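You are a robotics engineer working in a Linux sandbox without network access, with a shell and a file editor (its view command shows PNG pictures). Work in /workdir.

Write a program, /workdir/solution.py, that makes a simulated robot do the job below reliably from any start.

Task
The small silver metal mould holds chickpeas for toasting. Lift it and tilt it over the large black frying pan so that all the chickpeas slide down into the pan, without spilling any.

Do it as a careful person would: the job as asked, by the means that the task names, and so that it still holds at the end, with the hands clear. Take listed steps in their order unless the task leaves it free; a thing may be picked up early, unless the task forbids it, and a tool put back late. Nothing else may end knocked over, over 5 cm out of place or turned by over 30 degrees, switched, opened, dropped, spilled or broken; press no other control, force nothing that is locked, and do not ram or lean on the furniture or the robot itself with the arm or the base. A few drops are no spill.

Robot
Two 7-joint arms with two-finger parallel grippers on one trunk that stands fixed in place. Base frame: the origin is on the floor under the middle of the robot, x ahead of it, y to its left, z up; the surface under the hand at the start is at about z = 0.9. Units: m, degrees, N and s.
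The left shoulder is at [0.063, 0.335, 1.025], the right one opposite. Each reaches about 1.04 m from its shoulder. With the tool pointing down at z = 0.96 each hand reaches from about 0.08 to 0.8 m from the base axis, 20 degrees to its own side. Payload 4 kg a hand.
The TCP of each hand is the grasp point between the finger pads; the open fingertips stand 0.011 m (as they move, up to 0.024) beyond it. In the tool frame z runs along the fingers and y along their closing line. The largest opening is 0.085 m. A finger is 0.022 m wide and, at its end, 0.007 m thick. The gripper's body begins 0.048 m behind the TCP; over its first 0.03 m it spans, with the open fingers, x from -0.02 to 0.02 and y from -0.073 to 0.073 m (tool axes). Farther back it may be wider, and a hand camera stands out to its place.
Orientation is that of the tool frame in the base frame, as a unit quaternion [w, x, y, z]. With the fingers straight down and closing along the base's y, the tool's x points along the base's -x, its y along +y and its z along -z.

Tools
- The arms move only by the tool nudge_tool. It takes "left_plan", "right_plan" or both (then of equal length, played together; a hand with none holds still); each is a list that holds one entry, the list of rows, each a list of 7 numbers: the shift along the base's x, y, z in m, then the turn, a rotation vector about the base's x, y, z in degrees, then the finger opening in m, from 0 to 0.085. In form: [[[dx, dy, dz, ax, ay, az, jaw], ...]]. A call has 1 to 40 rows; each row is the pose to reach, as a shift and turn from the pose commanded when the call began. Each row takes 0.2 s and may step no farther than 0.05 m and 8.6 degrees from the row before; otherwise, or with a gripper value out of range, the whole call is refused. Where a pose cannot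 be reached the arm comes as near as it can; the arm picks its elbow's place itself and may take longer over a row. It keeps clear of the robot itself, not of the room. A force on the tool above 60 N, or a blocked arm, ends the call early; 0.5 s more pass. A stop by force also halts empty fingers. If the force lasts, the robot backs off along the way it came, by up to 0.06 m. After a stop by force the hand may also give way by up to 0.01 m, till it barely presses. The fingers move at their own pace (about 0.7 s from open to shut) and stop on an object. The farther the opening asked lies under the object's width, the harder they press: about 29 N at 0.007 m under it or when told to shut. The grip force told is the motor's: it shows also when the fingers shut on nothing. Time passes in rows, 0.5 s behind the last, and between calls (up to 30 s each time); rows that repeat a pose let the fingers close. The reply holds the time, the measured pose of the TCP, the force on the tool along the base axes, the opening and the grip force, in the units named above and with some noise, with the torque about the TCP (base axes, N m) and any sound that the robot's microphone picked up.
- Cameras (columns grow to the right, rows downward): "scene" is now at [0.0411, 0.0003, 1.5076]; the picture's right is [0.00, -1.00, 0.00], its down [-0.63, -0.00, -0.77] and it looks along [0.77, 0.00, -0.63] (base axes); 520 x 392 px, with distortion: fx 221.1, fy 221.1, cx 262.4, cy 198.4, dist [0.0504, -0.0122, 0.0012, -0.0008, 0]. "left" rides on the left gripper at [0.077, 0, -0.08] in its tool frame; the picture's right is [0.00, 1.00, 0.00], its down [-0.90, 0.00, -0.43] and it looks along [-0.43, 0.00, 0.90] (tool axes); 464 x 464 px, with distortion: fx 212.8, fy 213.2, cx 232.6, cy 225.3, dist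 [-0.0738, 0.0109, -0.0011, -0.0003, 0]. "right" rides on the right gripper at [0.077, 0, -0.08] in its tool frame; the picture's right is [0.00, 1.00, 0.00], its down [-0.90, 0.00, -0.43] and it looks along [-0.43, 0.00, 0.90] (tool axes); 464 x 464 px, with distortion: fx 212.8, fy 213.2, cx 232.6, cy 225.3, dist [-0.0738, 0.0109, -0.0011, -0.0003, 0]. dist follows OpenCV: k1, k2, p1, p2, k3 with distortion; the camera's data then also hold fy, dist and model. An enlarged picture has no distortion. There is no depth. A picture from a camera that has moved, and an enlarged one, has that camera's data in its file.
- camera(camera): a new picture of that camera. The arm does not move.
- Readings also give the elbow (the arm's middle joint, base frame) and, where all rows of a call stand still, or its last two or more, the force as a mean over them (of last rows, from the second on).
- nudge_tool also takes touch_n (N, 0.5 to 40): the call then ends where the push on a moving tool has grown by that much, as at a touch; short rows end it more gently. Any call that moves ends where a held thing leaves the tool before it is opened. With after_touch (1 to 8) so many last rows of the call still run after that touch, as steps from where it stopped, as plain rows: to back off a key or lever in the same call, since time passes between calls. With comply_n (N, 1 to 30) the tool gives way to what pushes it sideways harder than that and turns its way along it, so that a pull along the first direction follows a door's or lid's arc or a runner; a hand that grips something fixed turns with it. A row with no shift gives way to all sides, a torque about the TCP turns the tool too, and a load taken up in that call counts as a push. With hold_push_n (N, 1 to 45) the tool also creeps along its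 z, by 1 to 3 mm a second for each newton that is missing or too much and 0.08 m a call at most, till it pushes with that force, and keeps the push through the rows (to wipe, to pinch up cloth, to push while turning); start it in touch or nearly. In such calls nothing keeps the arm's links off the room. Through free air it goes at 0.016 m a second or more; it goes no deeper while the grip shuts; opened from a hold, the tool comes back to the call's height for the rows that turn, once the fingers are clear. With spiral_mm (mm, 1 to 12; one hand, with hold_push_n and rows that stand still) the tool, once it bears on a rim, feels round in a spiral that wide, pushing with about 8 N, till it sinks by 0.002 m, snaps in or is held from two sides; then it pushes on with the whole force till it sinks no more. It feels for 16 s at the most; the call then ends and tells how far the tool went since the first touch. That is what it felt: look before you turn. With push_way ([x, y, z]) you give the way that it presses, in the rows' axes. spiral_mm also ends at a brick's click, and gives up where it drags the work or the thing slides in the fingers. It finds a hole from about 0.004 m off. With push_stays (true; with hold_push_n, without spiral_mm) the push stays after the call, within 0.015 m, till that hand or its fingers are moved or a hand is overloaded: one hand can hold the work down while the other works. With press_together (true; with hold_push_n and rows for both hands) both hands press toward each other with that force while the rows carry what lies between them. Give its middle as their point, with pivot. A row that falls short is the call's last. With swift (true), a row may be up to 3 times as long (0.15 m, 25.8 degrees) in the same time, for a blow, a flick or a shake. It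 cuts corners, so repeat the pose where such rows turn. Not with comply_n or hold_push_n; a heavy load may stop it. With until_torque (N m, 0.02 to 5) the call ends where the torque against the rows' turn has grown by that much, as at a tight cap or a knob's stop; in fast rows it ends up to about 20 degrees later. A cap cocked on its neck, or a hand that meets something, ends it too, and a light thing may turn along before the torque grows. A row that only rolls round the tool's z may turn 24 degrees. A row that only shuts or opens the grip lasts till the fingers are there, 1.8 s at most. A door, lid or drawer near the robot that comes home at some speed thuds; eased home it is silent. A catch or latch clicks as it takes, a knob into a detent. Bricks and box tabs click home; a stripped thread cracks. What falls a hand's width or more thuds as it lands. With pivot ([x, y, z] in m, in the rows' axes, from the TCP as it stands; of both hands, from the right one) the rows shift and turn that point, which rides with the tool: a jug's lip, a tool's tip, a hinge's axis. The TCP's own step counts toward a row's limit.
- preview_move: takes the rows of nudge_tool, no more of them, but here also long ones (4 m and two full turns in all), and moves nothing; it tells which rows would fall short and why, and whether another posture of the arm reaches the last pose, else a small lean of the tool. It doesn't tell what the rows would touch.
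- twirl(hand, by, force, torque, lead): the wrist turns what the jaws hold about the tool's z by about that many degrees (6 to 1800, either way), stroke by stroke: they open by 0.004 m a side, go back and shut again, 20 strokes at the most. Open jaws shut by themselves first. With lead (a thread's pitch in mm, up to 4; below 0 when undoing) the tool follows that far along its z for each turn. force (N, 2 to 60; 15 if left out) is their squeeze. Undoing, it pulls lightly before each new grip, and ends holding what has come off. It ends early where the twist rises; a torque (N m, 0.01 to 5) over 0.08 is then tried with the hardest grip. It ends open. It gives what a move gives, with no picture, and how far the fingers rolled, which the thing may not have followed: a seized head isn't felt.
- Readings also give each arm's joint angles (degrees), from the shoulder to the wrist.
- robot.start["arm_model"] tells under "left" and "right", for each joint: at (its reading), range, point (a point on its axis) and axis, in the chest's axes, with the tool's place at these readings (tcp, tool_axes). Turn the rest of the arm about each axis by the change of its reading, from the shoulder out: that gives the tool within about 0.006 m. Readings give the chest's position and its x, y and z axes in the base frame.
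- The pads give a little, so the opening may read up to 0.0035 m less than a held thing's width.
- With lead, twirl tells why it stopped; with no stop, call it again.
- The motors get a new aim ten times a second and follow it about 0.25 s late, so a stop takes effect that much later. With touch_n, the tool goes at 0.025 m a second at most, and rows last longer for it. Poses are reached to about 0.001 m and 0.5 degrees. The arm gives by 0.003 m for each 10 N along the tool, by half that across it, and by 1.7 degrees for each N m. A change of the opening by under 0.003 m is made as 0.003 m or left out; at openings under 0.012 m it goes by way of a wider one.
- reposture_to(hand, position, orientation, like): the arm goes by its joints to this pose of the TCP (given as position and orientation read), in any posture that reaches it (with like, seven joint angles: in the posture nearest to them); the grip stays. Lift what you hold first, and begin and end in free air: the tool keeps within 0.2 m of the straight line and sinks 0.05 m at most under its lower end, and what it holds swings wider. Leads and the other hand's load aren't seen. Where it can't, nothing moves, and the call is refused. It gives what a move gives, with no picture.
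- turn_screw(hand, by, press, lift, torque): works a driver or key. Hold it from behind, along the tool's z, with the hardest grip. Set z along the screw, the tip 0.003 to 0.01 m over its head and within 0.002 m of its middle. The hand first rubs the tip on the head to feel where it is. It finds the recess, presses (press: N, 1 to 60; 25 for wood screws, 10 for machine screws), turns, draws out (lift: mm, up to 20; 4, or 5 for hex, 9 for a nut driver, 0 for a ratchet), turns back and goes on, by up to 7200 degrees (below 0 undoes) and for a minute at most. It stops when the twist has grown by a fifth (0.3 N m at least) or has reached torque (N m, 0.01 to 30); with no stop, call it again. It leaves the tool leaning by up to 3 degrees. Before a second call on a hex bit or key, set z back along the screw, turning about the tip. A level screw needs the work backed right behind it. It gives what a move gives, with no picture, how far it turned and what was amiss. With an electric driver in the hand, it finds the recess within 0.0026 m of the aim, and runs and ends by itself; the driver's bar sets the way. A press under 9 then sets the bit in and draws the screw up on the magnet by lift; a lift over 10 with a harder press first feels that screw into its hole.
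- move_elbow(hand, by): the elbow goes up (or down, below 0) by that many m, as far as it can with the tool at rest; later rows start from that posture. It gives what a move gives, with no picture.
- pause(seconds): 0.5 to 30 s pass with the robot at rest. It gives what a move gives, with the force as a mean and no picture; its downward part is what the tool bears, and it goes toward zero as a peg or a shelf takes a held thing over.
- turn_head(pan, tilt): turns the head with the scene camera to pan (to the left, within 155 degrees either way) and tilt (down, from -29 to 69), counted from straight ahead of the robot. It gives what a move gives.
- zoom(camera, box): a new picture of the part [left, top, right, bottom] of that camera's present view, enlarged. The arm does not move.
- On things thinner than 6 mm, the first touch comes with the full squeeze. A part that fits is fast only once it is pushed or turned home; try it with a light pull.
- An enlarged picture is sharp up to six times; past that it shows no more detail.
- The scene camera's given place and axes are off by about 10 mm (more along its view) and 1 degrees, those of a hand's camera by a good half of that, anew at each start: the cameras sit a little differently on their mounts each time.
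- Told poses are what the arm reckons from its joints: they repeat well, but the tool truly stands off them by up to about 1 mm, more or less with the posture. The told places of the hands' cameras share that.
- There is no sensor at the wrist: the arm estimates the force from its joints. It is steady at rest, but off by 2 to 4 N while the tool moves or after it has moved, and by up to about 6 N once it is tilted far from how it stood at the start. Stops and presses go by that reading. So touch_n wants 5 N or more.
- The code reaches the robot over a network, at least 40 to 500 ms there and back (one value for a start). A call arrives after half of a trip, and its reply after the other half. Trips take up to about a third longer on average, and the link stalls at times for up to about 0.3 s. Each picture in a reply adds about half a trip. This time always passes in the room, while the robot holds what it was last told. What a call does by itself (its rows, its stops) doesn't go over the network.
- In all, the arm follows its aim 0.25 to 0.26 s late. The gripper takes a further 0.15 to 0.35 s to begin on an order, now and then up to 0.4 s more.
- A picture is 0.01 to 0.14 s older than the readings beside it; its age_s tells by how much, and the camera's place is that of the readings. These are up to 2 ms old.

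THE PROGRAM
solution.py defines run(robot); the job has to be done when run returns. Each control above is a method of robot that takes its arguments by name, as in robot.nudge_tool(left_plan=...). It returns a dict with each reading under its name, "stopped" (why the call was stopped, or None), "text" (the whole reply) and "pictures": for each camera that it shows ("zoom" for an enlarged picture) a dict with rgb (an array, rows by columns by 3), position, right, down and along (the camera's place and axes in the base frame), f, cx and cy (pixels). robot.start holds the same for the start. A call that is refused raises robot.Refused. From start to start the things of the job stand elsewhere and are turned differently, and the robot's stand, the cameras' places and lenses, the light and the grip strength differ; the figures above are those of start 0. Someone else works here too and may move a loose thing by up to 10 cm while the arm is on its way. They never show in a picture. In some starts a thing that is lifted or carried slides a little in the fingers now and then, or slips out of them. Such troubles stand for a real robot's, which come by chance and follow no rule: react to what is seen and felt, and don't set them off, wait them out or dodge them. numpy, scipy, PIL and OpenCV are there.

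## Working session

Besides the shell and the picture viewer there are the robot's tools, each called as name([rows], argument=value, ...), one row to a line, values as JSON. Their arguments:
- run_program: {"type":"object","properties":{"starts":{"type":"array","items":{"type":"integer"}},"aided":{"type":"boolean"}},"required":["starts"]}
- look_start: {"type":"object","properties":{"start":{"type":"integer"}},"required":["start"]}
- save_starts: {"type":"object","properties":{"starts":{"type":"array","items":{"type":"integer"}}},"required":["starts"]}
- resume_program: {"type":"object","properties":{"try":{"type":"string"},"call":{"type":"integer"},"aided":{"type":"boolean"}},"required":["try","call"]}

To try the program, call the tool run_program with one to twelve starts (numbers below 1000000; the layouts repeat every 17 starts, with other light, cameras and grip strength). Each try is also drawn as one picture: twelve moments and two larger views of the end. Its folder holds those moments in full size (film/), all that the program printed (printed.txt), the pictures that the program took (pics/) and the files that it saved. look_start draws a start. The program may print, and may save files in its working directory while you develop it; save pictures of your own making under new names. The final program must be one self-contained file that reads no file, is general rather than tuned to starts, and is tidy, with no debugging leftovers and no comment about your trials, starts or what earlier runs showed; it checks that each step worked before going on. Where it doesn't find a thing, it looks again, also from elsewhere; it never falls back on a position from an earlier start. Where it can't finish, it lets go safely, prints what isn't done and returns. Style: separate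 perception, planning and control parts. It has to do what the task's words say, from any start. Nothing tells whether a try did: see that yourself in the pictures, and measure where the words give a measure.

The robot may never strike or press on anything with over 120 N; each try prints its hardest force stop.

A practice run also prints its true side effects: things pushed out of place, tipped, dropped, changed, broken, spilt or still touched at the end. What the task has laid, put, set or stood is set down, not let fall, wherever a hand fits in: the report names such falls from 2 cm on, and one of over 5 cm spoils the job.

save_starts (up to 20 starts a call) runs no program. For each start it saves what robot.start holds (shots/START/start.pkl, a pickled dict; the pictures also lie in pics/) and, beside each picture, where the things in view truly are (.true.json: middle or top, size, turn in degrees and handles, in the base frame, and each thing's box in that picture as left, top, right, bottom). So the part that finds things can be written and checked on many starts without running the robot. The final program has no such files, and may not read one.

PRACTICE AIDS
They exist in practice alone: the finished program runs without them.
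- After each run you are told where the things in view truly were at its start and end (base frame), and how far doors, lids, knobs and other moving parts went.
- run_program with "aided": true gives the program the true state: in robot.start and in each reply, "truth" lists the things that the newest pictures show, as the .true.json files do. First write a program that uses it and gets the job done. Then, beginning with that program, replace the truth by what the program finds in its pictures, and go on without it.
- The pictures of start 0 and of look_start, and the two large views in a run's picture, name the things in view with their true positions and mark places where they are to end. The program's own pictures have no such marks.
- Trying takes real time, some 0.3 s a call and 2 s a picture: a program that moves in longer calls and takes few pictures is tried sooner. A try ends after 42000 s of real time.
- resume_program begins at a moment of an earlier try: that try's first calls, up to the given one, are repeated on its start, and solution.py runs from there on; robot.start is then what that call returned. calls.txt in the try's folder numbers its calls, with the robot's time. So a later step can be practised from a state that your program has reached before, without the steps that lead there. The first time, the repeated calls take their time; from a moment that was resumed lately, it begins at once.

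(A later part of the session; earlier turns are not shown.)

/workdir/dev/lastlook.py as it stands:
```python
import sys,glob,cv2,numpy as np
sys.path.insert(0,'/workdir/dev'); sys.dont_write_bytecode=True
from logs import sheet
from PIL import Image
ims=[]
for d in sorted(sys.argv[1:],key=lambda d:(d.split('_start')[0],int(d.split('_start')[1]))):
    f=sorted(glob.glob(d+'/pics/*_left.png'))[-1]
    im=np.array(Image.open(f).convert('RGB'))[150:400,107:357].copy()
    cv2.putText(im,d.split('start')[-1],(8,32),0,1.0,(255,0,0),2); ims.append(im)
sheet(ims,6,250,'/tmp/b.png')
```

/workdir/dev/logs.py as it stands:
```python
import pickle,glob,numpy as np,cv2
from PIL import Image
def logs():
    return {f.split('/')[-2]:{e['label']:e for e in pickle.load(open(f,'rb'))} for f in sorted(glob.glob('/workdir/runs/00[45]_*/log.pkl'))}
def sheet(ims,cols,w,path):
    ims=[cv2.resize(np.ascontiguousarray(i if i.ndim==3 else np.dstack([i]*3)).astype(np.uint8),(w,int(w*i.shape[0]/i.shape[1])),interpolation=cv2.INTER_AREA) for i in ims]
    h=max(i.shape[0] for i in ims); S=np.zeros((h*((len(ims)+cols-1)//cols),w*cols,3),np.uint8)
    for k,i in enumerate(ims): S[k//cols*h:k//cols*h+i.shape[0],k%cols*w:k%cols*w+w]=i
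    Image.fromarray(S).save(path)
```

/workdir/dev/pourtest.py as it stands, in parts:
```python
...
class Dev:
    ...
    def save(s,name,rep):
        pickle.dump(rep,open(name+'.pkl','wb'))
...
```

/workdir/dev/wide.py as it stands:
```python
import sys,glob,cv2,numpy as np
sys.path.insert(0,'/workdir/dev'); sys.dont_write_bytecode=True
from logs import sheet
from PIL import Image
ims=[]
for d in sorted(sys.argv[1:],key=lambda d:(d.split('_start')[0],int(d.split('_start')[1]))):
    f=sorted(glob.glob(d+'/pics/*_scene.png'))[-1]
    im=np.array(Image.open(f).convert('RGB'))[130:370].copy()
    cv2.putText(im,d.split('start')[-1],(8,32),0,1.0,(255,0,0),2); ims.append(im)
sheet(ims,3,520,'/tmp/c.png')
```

View /tmp/a.png

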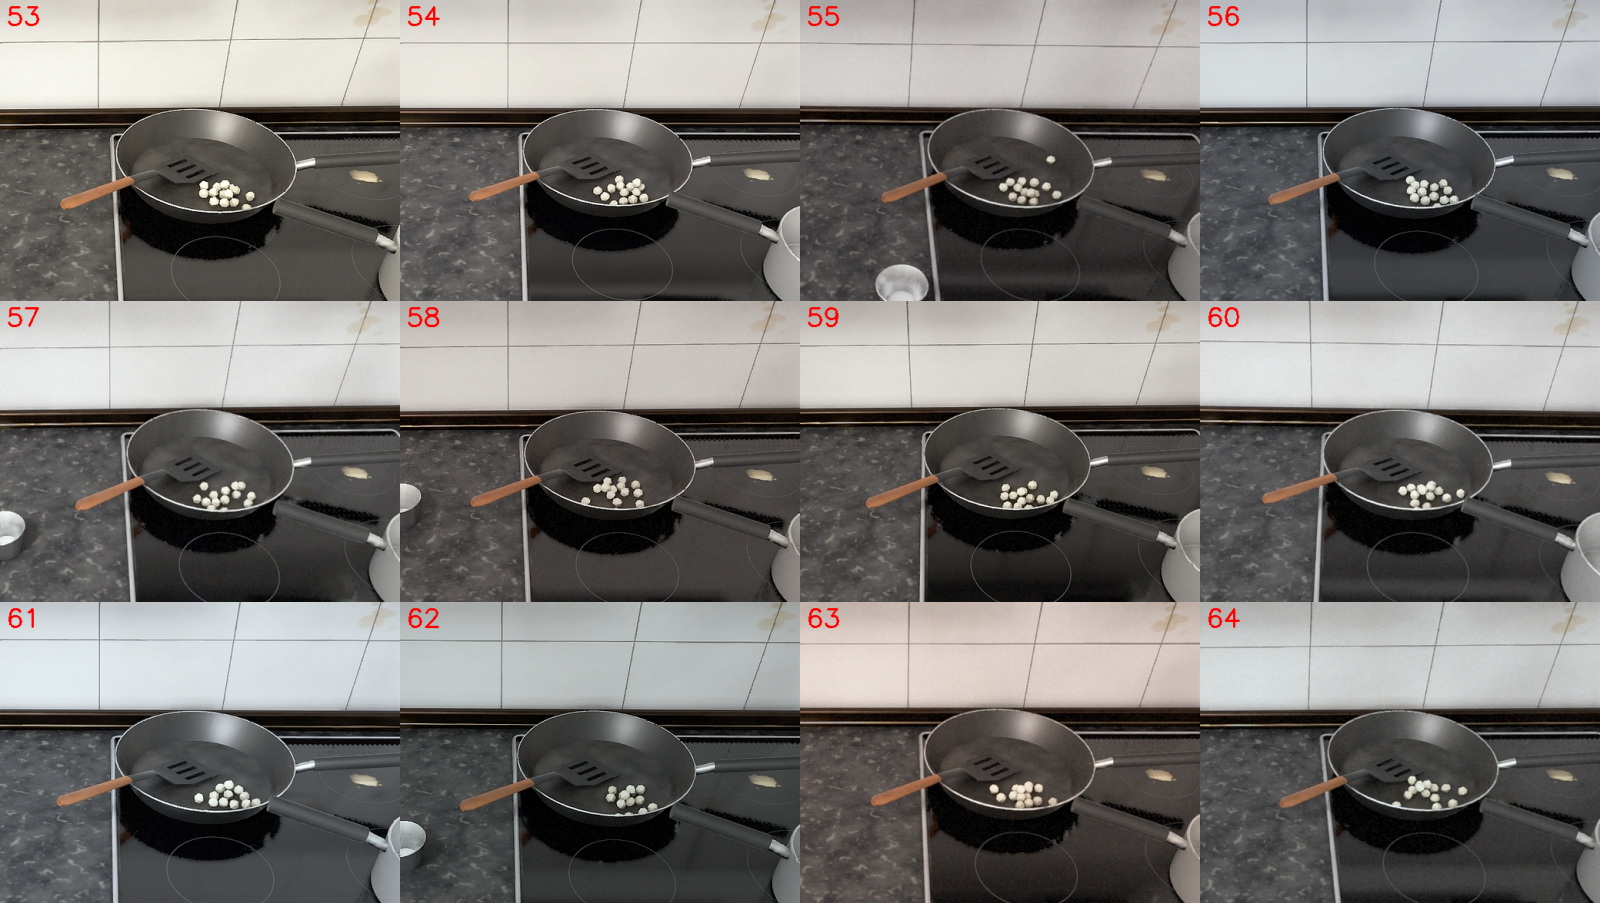

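View /tmp/b.png

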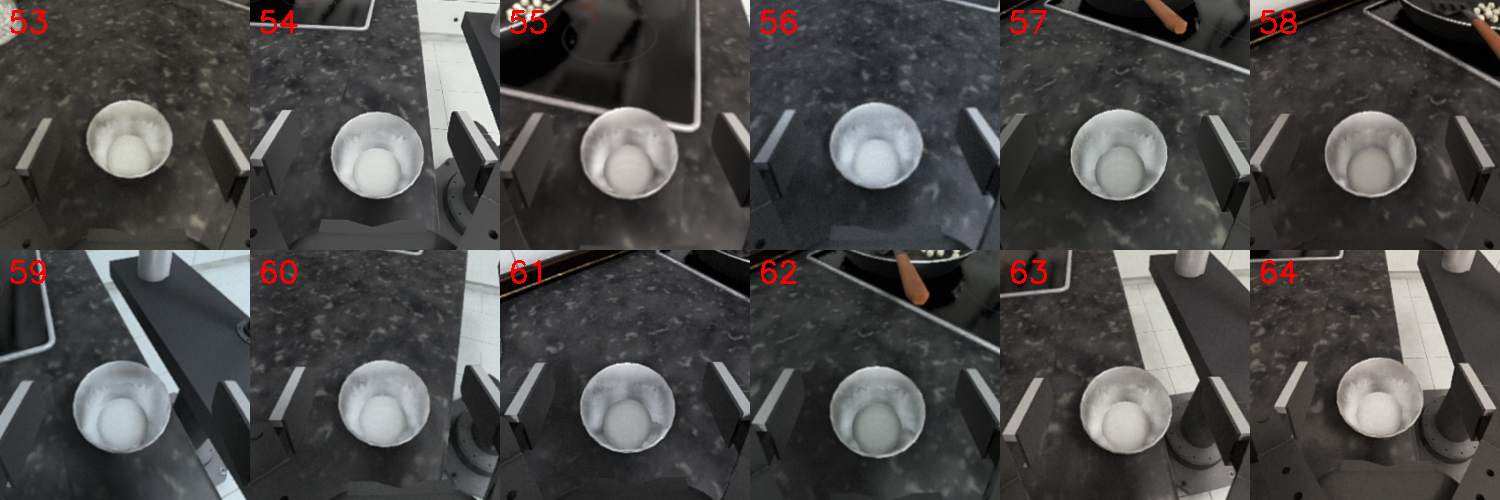

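View /tmp/c.png

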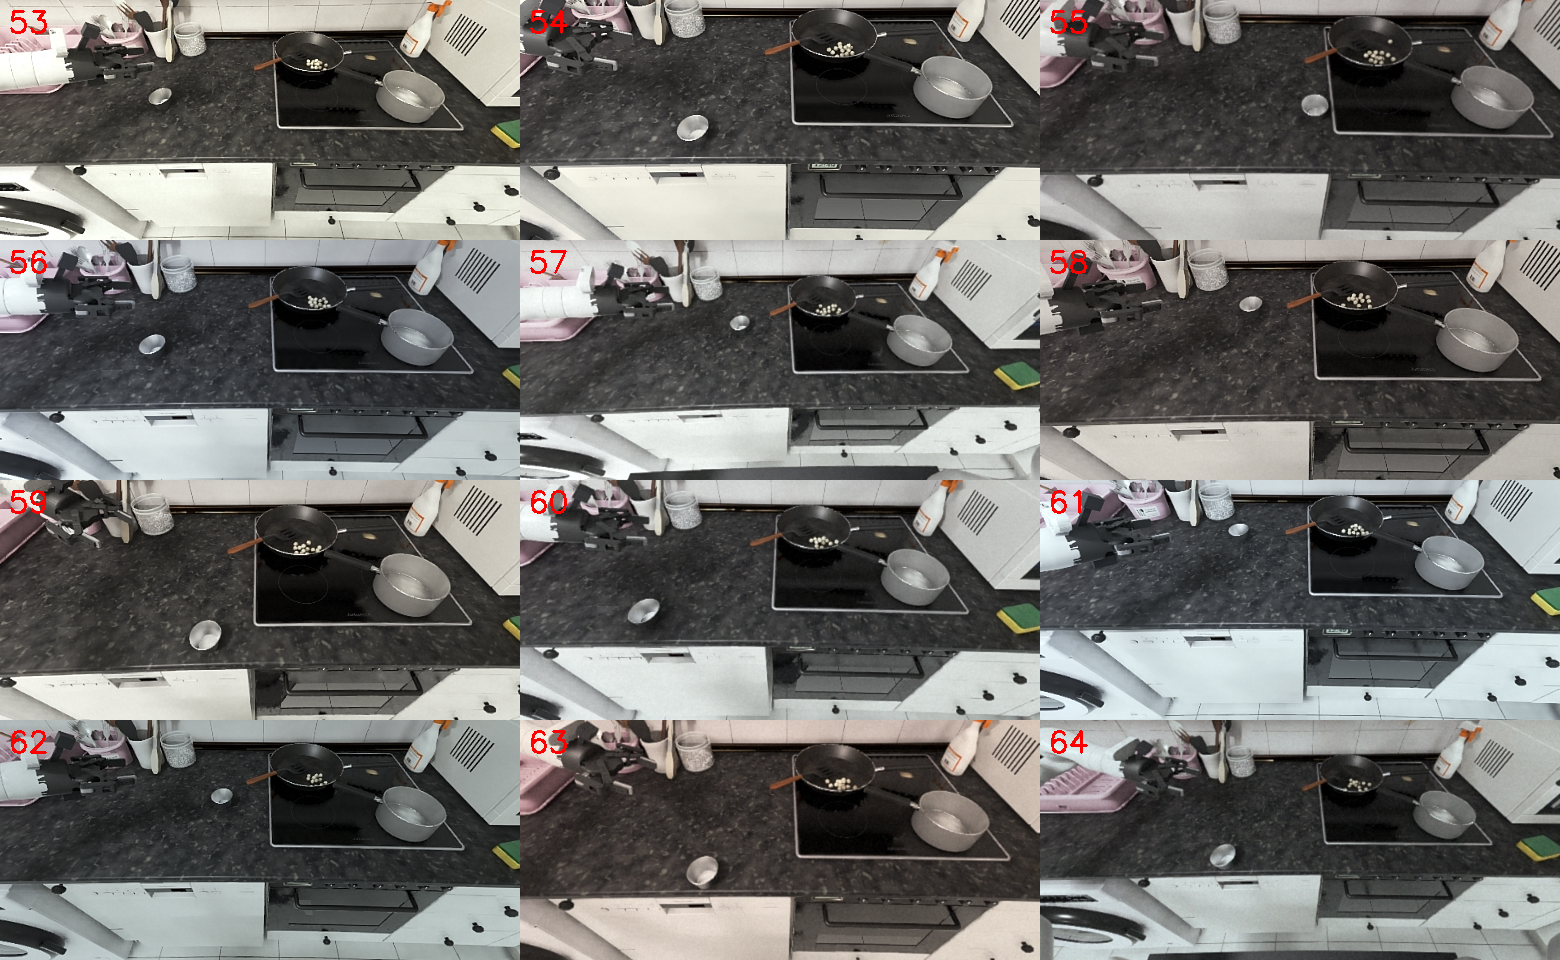

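run_program(starts=[65,66,67,68,69])

```text
start 65: the program ran to its end; ended at 111 s after 66 calls; force stops 0; side effects: none; picture: runs/035_start65/film.png
truly, at the start (base frame, m): flan mould middle [0.646, 0.161, 0.924], turned -115.0 degrees; large frying pan middle [0.837, -0.333, 0.951], turned -98.0 degrees; dishwasher half load button middle [0.388, 0.089, 0.783], slid to -0.0 (shut 0.0, open 0.002); oven function knob middle [0.412, -0.273, 0.8], turned to 0.0 degrees (shut 0.0, open 180.0); dishwasher delay button middle [0.388, 0.126, 0.783], slid to -0.0 (shut 0.0, open 0.002); dishwasher start button middle [0.388, -0.009, 0.783], slid to -0.0 (shut 0.0, open 0.002); oven temperature knob middle [0.412, -0.343, 0.8], turned to 0.0 degrees (shut 0.0, open 275.0)
truly, at the end (base frame, m): flan mould middle [0.646, 0.162, 0.924], turned -106.0 degrees; large frying pan middle [0.837, -0.333, 0.951], turned -98.0 degrees; dishwasher quick button middle [0.388, 0.323, 0.783], slid to -0.0 (shut 0.0, open 0.002); dishwasher intensive button middle [0.388, 0.355, 0.783], slid to -0.0 (shut 0.0, open 0.002); dishwasher auto button middle [0.388, 0.387, 0.783], slid to -0.0 (shut 0.0, open 0.002); dishwasher eco button middle [0.388, 0.419, 0.783], slid to -0.0 (shut 0.0, open 0.002); dishwasher power button middle [0.388, 0.463, 0.783], slid to -0.0 (shut 0.0, open 0.002); saucepan middle [0.601, -0.452, 0.967], turned 75.0 degrees; sponge middle [0.46, -0.8, 0.916]; tongs arm middle [0.876, 0.389, 0.996], turned to 0.2 degrees (shut 0.0, open 18.0); back right ring knob middle [0.412, -0.561, 0.8], turned to 0.0 degrees (shut 0.0, open 240.0); back left ring knob middle [0.412, -0.492, 0.8], turned to 0.0 degrees (shut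 0.0, open 240.0); front right ring knob middle [0.412, -0.63, 0.8], turned to 0.0 degrees (shut 0.0, open 240.0); dishwasher delay button middle [0.388, 0.126, 0.783], slid to -0.0 (shut 0.0, open 0.002); kitchen tongs middle [0.904, 0.382, 1.02], turned 167.0 degrees; front left ring knob middle [0.412, -0.423, 0.8], turned to 0.0 degrees (shut 0.0, open 240.0)
truly, parts that move: dishwasher half load button slides from 0 (shut) to 2 (open) mm: -0 at the start, -0 to -0 on the way, -0 at the end; oven function knob turns from 0 (shut) to 180 (open) degrees: 0 at the start, 0 to 0 on the way, 0 at the end; dishwasher delay button slides from 0 (shut) to 2 (open) mm: -0 at the start, -0 to -0 on the way, -0 at the end; dishwasher start button slides from 0 (shut) to 2 (open) mm: -0 at the start, -0 to -0 on the way, -0 at the end; oven temperature knob turns from 0 (shut) to 275 (open) degrees: 0 at the start, 0 to 0 on the way, 0 at the end; back right ring knob turns from 0 (shut) to 240 (open) degrees: 0 at the start, 0 to 0 on the way, 0 at the end; back left ring knob turns from 0 (shut) to 240 (open) degrees: 0 at the start, 0 to 0 on the way, 0 at the end; front right ring knob turns from 0 (shut) to 240 (open) degrees: 0 at the start, 0 to 0 on the way, 0 at the end
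The mould is empty and the chickpeas lie in the pan.

start 66: the program ran to its end; ended at 105 s after 60 calls; force stops 0; side effects: none; picture: runs/035_start66/film.png
truly, at the start (base frame, m): flan mould middle [0.689, 0.301, 0.924], turned -13.0 degrees; large frying pan middle [0.787, -0.283, 0.951], turned -98.0 degrees; oven function knob middle [0.362, -0.223, 0.8], turned to 0.0 degrees (shut 0.0, open 180.0); dishwasher power button middle [0.338, 0.513, 0.783], slid to -0.0 (shut 0.0, open 0.002); oven temperature knob middle [0.362, -0.293, 0.8], turned to 0.0 degrees (shut 0.0, open 275.0); dishwasher eco button middle [0.338, 0.469, 0.783], slid to -0.0 (shut 0.0, open 0.002); saucepan middle [0.551, -0.402, 0.967], turned 75.0 degrees
truly, at the end (base frame, m): flan mould middle [0.69, 0.301, 0.924], turned -32.0 degrees; large frying pan middle [0.787, -0.283, 0.951], turned -98.0 degrees; sponge middle [0.41, -0.75, 0.916]; saucepan middle [0.551, -0.402, 0.967], turned 75.0 degrees; tongs arm middle [0.826, 0.439, 0.996], turned to 0.2 degrees (shut 0.0, open 18.0); dishwasher quick button middle [0.338, 0.373, 0.783], slid to -0.0 (shut 0.0, open 0.002); dishwasher intensive button middle [0.338, 0.405, 0.783], slid to -0.0 (shut 0.0, open 0.002); front right ring knob middle [0.362, -0.58, 0.8], turned to 0.0 degrees (shut 0.0, open 240.0); dishwasher auto button middle [0.338, 0.437, 0.783], slid to -0.0 (shut 0.0, open 0.002); kitchen tongs middle [0.854, 0.432, 1.02], turned 167.0 degrees; back right ring knob middle [0.362, -0.511, 0.8], turned to 0.0 degrees (shut 0.0, open 240.0); dishwasher eco button middle [0.338, 0.469, 0.783], slid to -0.0 (shut 0.0, open 0.002); dishwasher delay button middle [0.338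, 0.176, 0.783], slid to -0.0 (shut 0.0, open 0.002); nylon scraper middle [0.841, 0.509, 1.011], turned 73.0 degrees; microwave door middle [0.528, -0.934, 1.051], turned to 0.0 degrees (shut 0.0, open 100.0); dishwasher power button middle [0.338, 0.513, 0.783], slid to -0.0 (shut 0.0, open 0.002)
truly, parts that move: oven function knob turns from 0 (shut) to 180 (open) degrees: 0 at the start, 0 to 0 on the way, 0 at the end; dishwasher power button slides from 0 (shut) to 2 (open) mm: -0 at the start, -0 to -0 on the way, -0 at the end; oven temperature knob turns from 0 (shut) to 275 (open) degrees: 0 at the start, 0 to 0 on the way, 0 at the end; dishwasher eco button slides from 0 (shut) to 2 (open) mm: -0 at the start, -0 to -0 on the way, -0 at the end; front right ring knob turns from 0 (shut) to 240 (open) degrees: 0 at the start, 0 to 0 on the way, 0 at the end; back right ring knob turns from 0 (shut) to 240 (open) degrees: 0 at the start, 0 to 0 on the way, 0 at the end; microwave door turns from 0 (shut) to 100 (open) degrees: 0 at the start, 0 to 0 on the way, 0 at the end; back left ring knob turns from 0 (shut) to 240 (open) degrees: 0 at the start, 0 to 0 on the way, 0 at the end
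The mould is empty and the chickpeas lie in the pan.

start 67: the program ran to its end; ended at 95 s after 54 calls; force stops 0; side effects: none; picture: runs/035_start67/film.png
truly, at the start (base frame, m): flan mould middle [0.659, 0.317, 0.924], turned -168.0 degrees; large frying pan middle [0.837, -0.283, 0.951], turned -98.0 degrees; oven function knob middle [0.412, -0.223, 0.8], turned to 0.0 degrees (shut 0.0, open 180.0); dishwasher power button middle [0.388, 0.513, 0.783], slid to -0.0 (shut 0.0, open 0.002); oven temperature knob middle [0.412, -0.293, 0.8], turned to 0.0 degrees (shut 0.0, open 275.0)
truly, at the end (base frame, m): flan mould middle [0.66, 0.316, 0.924], turned -151.0 degrees; large frying pan middle [0.837, -0.283, 0.951], turned -98.0 degrees; sponge middle [0.46, -0.75, 0.916]; dishwasher quick button middle [0.388, 0.373, 0.783], slid to -0.0 (shut 0.0, open 0.002); dishwasher intensive button middle [0.388, 0.405, 0.783], slid to -0.0 (shut 0.0, open 0.002); dishwasher auto button middle [0.388, 0.437, 0.783], slid to -0.0 (shut 0.0, open 0.002); saucepan middle [0.601, -0.402, 0.967], turned 75.0 degrees; dishwasher eco button middle [0.388, 0.469, 0.783], slid to -0.0 (shut 0.0, open 0.002); dishwasher delay button middle [0.388, 0.176, 0.783], slid to -0.0 (shut 0.0, open 0.002); front right ring knob middle [0.412, -0.58, 0.8], turned to 0.0 degrees (shut 0.0, open 240.0); dishwasher power button middle [0.388, 0.513, 0.783], slid to -0.0 (shut 0.0, open 0.002); back right ring knob middle [0.412, -0.511, 0.8], turned to 0.0 degrees (shut 0.0, open 240.0); dishwasher half load button middle [0.388, 0.139, 0.783], slid to -0.0 (shut 0.0, open 0.002); tongs arm middle [0.876, 0.439, 0.996], turned to 0.2 degrees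 (shut 0.0, open 18.0); back left ring knob middle [0.412, -0.442, 0.8], turned to 0.0 degrees (shut 0.0, open 240.0)
truly, parts that move: oven function knob turns from 0 (shut) to 180 (open) degrees: 0 at the start, 0 to 0 on the way, 0 at the end; dishwasher power button slides from 0 (shut) to 2 (open) mm: -0 at the start, -0 to -0 on the way, -0 at the end; oven temperature knob turns from 0 (shut) to 275 (open) degrees: 0 at the start, 0 to 0 on the way, 0 at the end; front right ring knob turns from 0 (shut) to 240 (open) degrees: 0 at the start, 0 to 0 on the way, 0 at the end; back right ring knob turns from 0 (shut) to 240 (open) degrees: 0 at the start, 0 to 0 on the way, 0 at the end; back left ring knob turns from 0 (shut) to 240 (open) degrees: 0 at the start, 0 to 0 on the way, 0 at the end; dishwasher eco button slides from 0 (shut) to 2 (open) mm: -0 at the start, -0 to -0 on the way, -0 at the end; dishwasher quick button slides from 0 (shut) to 2 (open) mm: -0 at the start, -0 to -0 on the way, -0 at the end
The mould is empty and the chickpeas lie in the pan.

start 68: the program ran to its end; ended at 116 s after 54 calls; force stops 0; side effects: none; picture: runs/035_start68/film.png
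truly, at the start (base frame, m): flan mould middle [0.452, 0.338, 0.924], turned -121.0 degrees; large frying pan middle [0.837, -0.283, 0.951], turned -98.0 degrees; oven function knob middle [0.412, -0.223, 0.8], turned to 0.0 degrees (shut 0.0, open 180.0); dishwasher start button middle [0.388, 0.041, 0.783], slid to -0.0 (shut 0.0, open 0.002); dishwasher delay button middle [0.388, 0.176, 0.783], slid to -0.0 (shut 0.0, open 0.002); dishwasher half load button middle [0.388, 0.139, 0.783], slid to -0.0 (shut 0.0, open 0.002)
truly, at the end (base frame, m): flan mould middle [0.454, 0.338, 0.924], turned -126.0 degrees; large frying pan middle [0.837, -0.283, 0.951], turned -98.0 degrees; sponge middle [0.46, -0.75, 0.916]; dishwasher quick button middle [0.388, 0.373, 0.783], slid to -0.0 (shut 0.0, open 0.002); dishwasher intensive button middle [0.388, 0.405, 0.783], slid to -0.0 (shut 0.0, open 0.002); dishwasher auto button middle [0.388, 0.437, 0.783], slid to -0.0 (shut 0.0, open 0.002); saucepan middle [0.601, -0.402, 0.967], turned 75.0 degrees; dishwasher eco button middle [0.388, 0.469, 0.783], slid to -0.0 (shut 0.0, open 0.002); front right ring knob middle [0.412, -0.58, 0.8], turned to 0.0 degrees (shut 0.0, open 240.0); dishwasher delay button middle [0.388, 0.176, 0.783], slid to -0.0 (shut 0.0, open 0.002); dishwasher power button middle [0.388, 0.513, 0.783], slid to -0.0 (shut 0.0, open 0.002); back right ring knob middle [0.412, -0.511, 0.8], turned to 0.0 degrees (shut 0.0, open 240.0); dishwasher half load button middle [0.388, 0.139, 0.783], slid to -0.0 (shut 0.0, open 0.002); microwave door middle [0.578, -0.934, 1.051], turned to 0.0 degrees (shut 0.0, open 100.0); tongs arm middle [0.876, 0.439, 0.996], turned to 0.2 degrees (shut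 0.0, open 18.0); back left ring knob middle [0.412, -0.442, 0.8], turned to 0.0 degrees (shut 0.0, open 240.0)
truly, parts that move: oven function knob turns from 0 (shut) to 180 (open) degrees: 0 at the start, 0 to 0 on the way, 0 at the end; dishwasher start button slides from 0 (shut) to 2 (open) mm: -0 at the start, -0 to -0 on the way, -0 at the end; dishwasher delay button slides from 0 (shut) to 2 (open) mm: -0 at the start, -0 to -0 on the way, -0 at the end; dishwasher half load button slides from 0 (shut) to 2 (open) mm: -0 at the start, -0 to -0 on the way, -0 at the end; front right ring knob turns from 0 (shut) to 240 (open) degrees: 0 at the start, 0 to 0 on the way, 0 at the end; back right ring knob turns from 0 (shut) to 240 (open) degrees: 0 at the start, 0 to 0 on the way, 0 at the end; microwave door turns from 0 (shut) to 100 (open) degrees: 0 at the start, 0 to 0 on the way, 0 at the end; back left ring knob turns from 0 (shut) to 240 (open) degrees: 0 at the start, 0 to 0 on the way, 0 at the end
The mould is empty and the chickpeas lie in the pan.

start 69: the program ran to its end; ended at 99 s after 54 calls; force stops 0; side effects: none; picture: runs/035_start69/film.png
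truly, at the start (base frame, m): flan mould middle [0.481, 0.423, 0.924], turned 116.0 degrees; large frying pan middle [0.787, -0.233, 0.951], turned -98.0 degrees; oven function knob middle [0.362, -0.173, 0.8], turned to 0.0 degrees (shut 0.0, open 180.0); oven temperature knob middle [0.362, -0.243, 0.8], turned to 0.0 degrees (shut 0.0, open 275.0); saucepan middle [0.551, -0.352, 0.967], turned 75.0 degrees
truly, at the end (base frame, m): flan mould middle [0.479, 0.423, 0.924], turned 129.0 degrees; large frying pan middle [0.787, -0.233, 0.951], turned -98.0 degrees; sponge middle [0.41, -0.7, 0.916]; microwave door middle [0.528, -0.884, 1.051], turned to 0.0 degrees (shut 0.0, open 100.0); saucepan middle [0.551, -0.352, 0.967], turned 75.0 degrees; tongs arm middle [0.826, 0.489, 0.996], turned to 0.2 degrees (shut 0.0, open 18.0); dishwasher quick button middle [0.338, 0.423, 0.783], slid to -0.0 (shut 0.0, open 0.002); dishwasher delay button middle [0.338, 0.226, 0.783], slid to -0.0 (shut 0.0, open 0.002); front right ring knob middle [0.362, -0.53, 0.8], turned to 0.0 degrees (shut 0.0, open 240.0); dishwasher intensive button middle [0.338, 0.455, 0.783], slid to -0.0 (shut 0.0, open 0.002); kitchen tongs middle [0.854, 0.482, 1.02], turned 167.0 degrees; dishwasher half load button middle [0.338, 0.189, 0.783], slid to -0.0 (shut 0.0, open 0.002); dishwasher auto button middle [0.338, 0.487, 0.783], slid to -0.0 (shut 0.0, open 0.002); back right ring knob middle [0.362, -0.461, 0.8], turned to 0.0 degrees (shut 0.0, open 240.0); dishwasher eco button middle [0.338, 0.519, 0.783], slid to -0.0 (shut 0.0, open 0.002); nylon scraper middle [0.841, 0.559, 1.011], turned 73.0 degrees
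truly, parts that move: oven function knob turns from 0 (shut) to 180 (open) degrees: 0 at the start, 0 to 0 on the way, 0 at the end; oven temperature knob turns from 0 (shut) to 275 (open) degrees: 0 at the start, 0 to 0 on the way, 0 at the end; microwave door turns from 0 (shut) to 100 (open) degrees: 0 at the start, 0 to 0 on the way, 0 at the end; front right ring knob turns from 0 (shut) to 240 (open) degrees: 0 at the start, 0 to 0 on the way, 0 at the end; back right ring knob turns from 0 (shut) to 240 (open) degrees: 0 at the start, 0 to 0 on the way, 0 at the end; tongs arm turns from 0 (shut) to 18 (open) degrees: 0.2 at the start, 0.2 to 0.2 on the way, 0.2 at the end; dishwasher quick button slides from 0 (shut) to 2 (open) mm: -0 at the start, -0 to -0 on the way, -0 at the end; dishwasher delay button slides from 0 (shut) to 2 (open) mm: -0 at the start, -0 to -0 on the way, -0 at the end
The mould is empty and the chickpeas lie in the pan.
```

```bash
cd /workdir/dev && python spread.py ../runs/035_start* && python lastlook.py ../runs/035_start* && python wide.py ../runs/035_start* && python - <<'E'
from PIL import Image
ims=[Image.open(f'/tmp/{n}.png').convert('RGB') for n in 'abc']
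W=1300; ims=[i.resize((W,int(i.height*W/i.width))) for i in ims]
o=Image.new('RGB',(W,sum(i.height for i in ims))); y=0
for i in ims: o.paste(i,(0,y)); y+=i.height
o.save('/tmp/d.png')
E
cd ..; cmp dev/v11.py solution.py && echo same; grep -l Setback runs/034_start*/printed.txt runs/035_start*/printed.txt
```

```text
same
```

View /tmp/d.png

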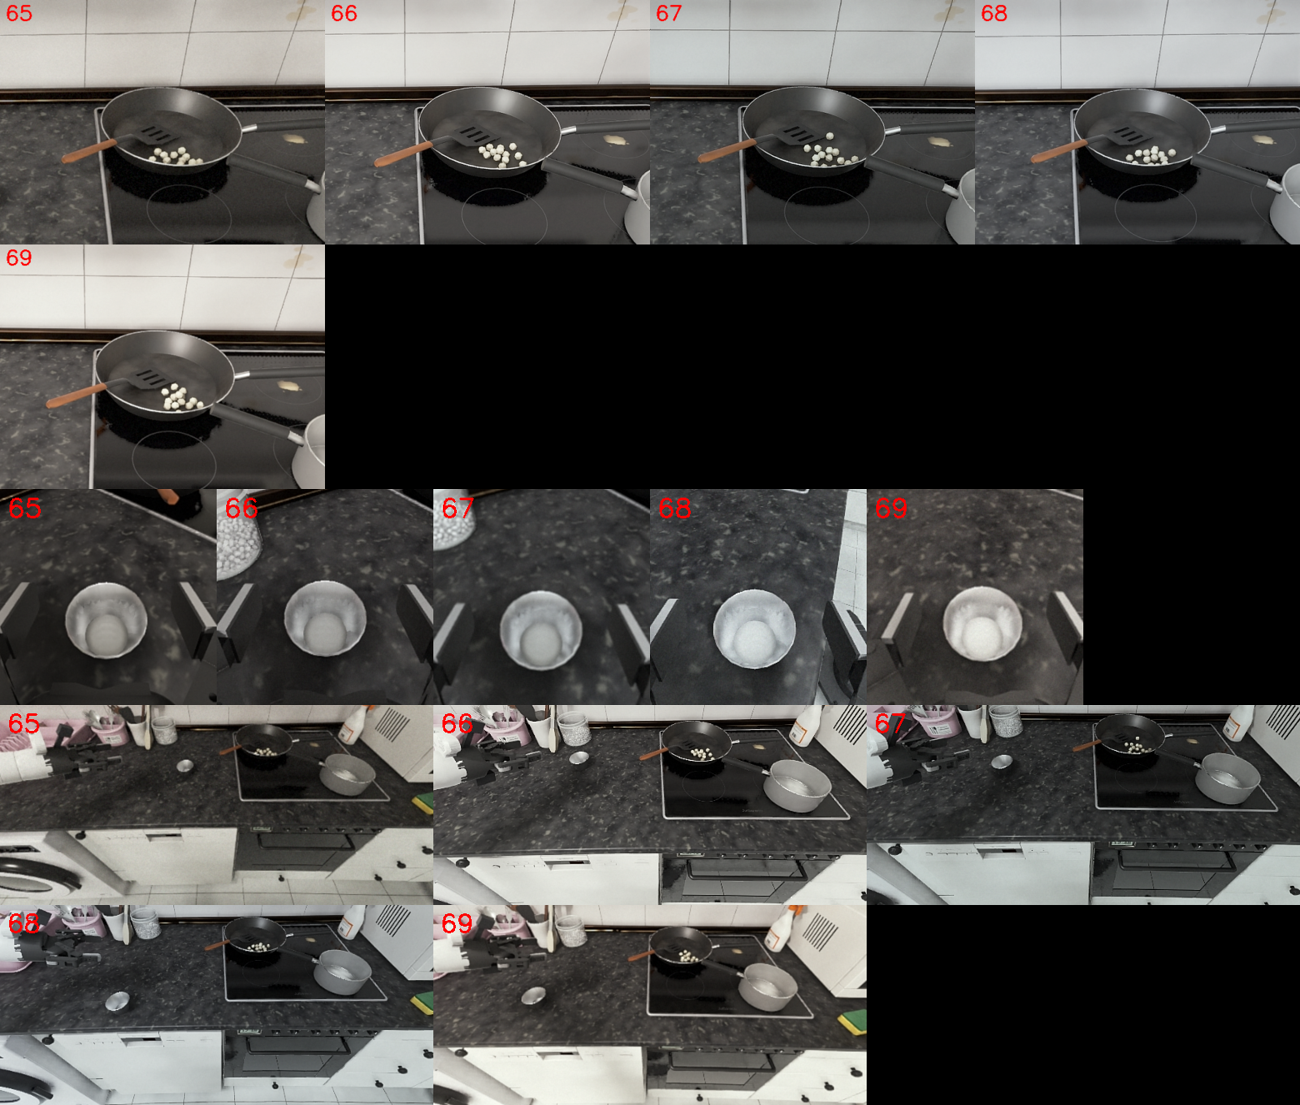

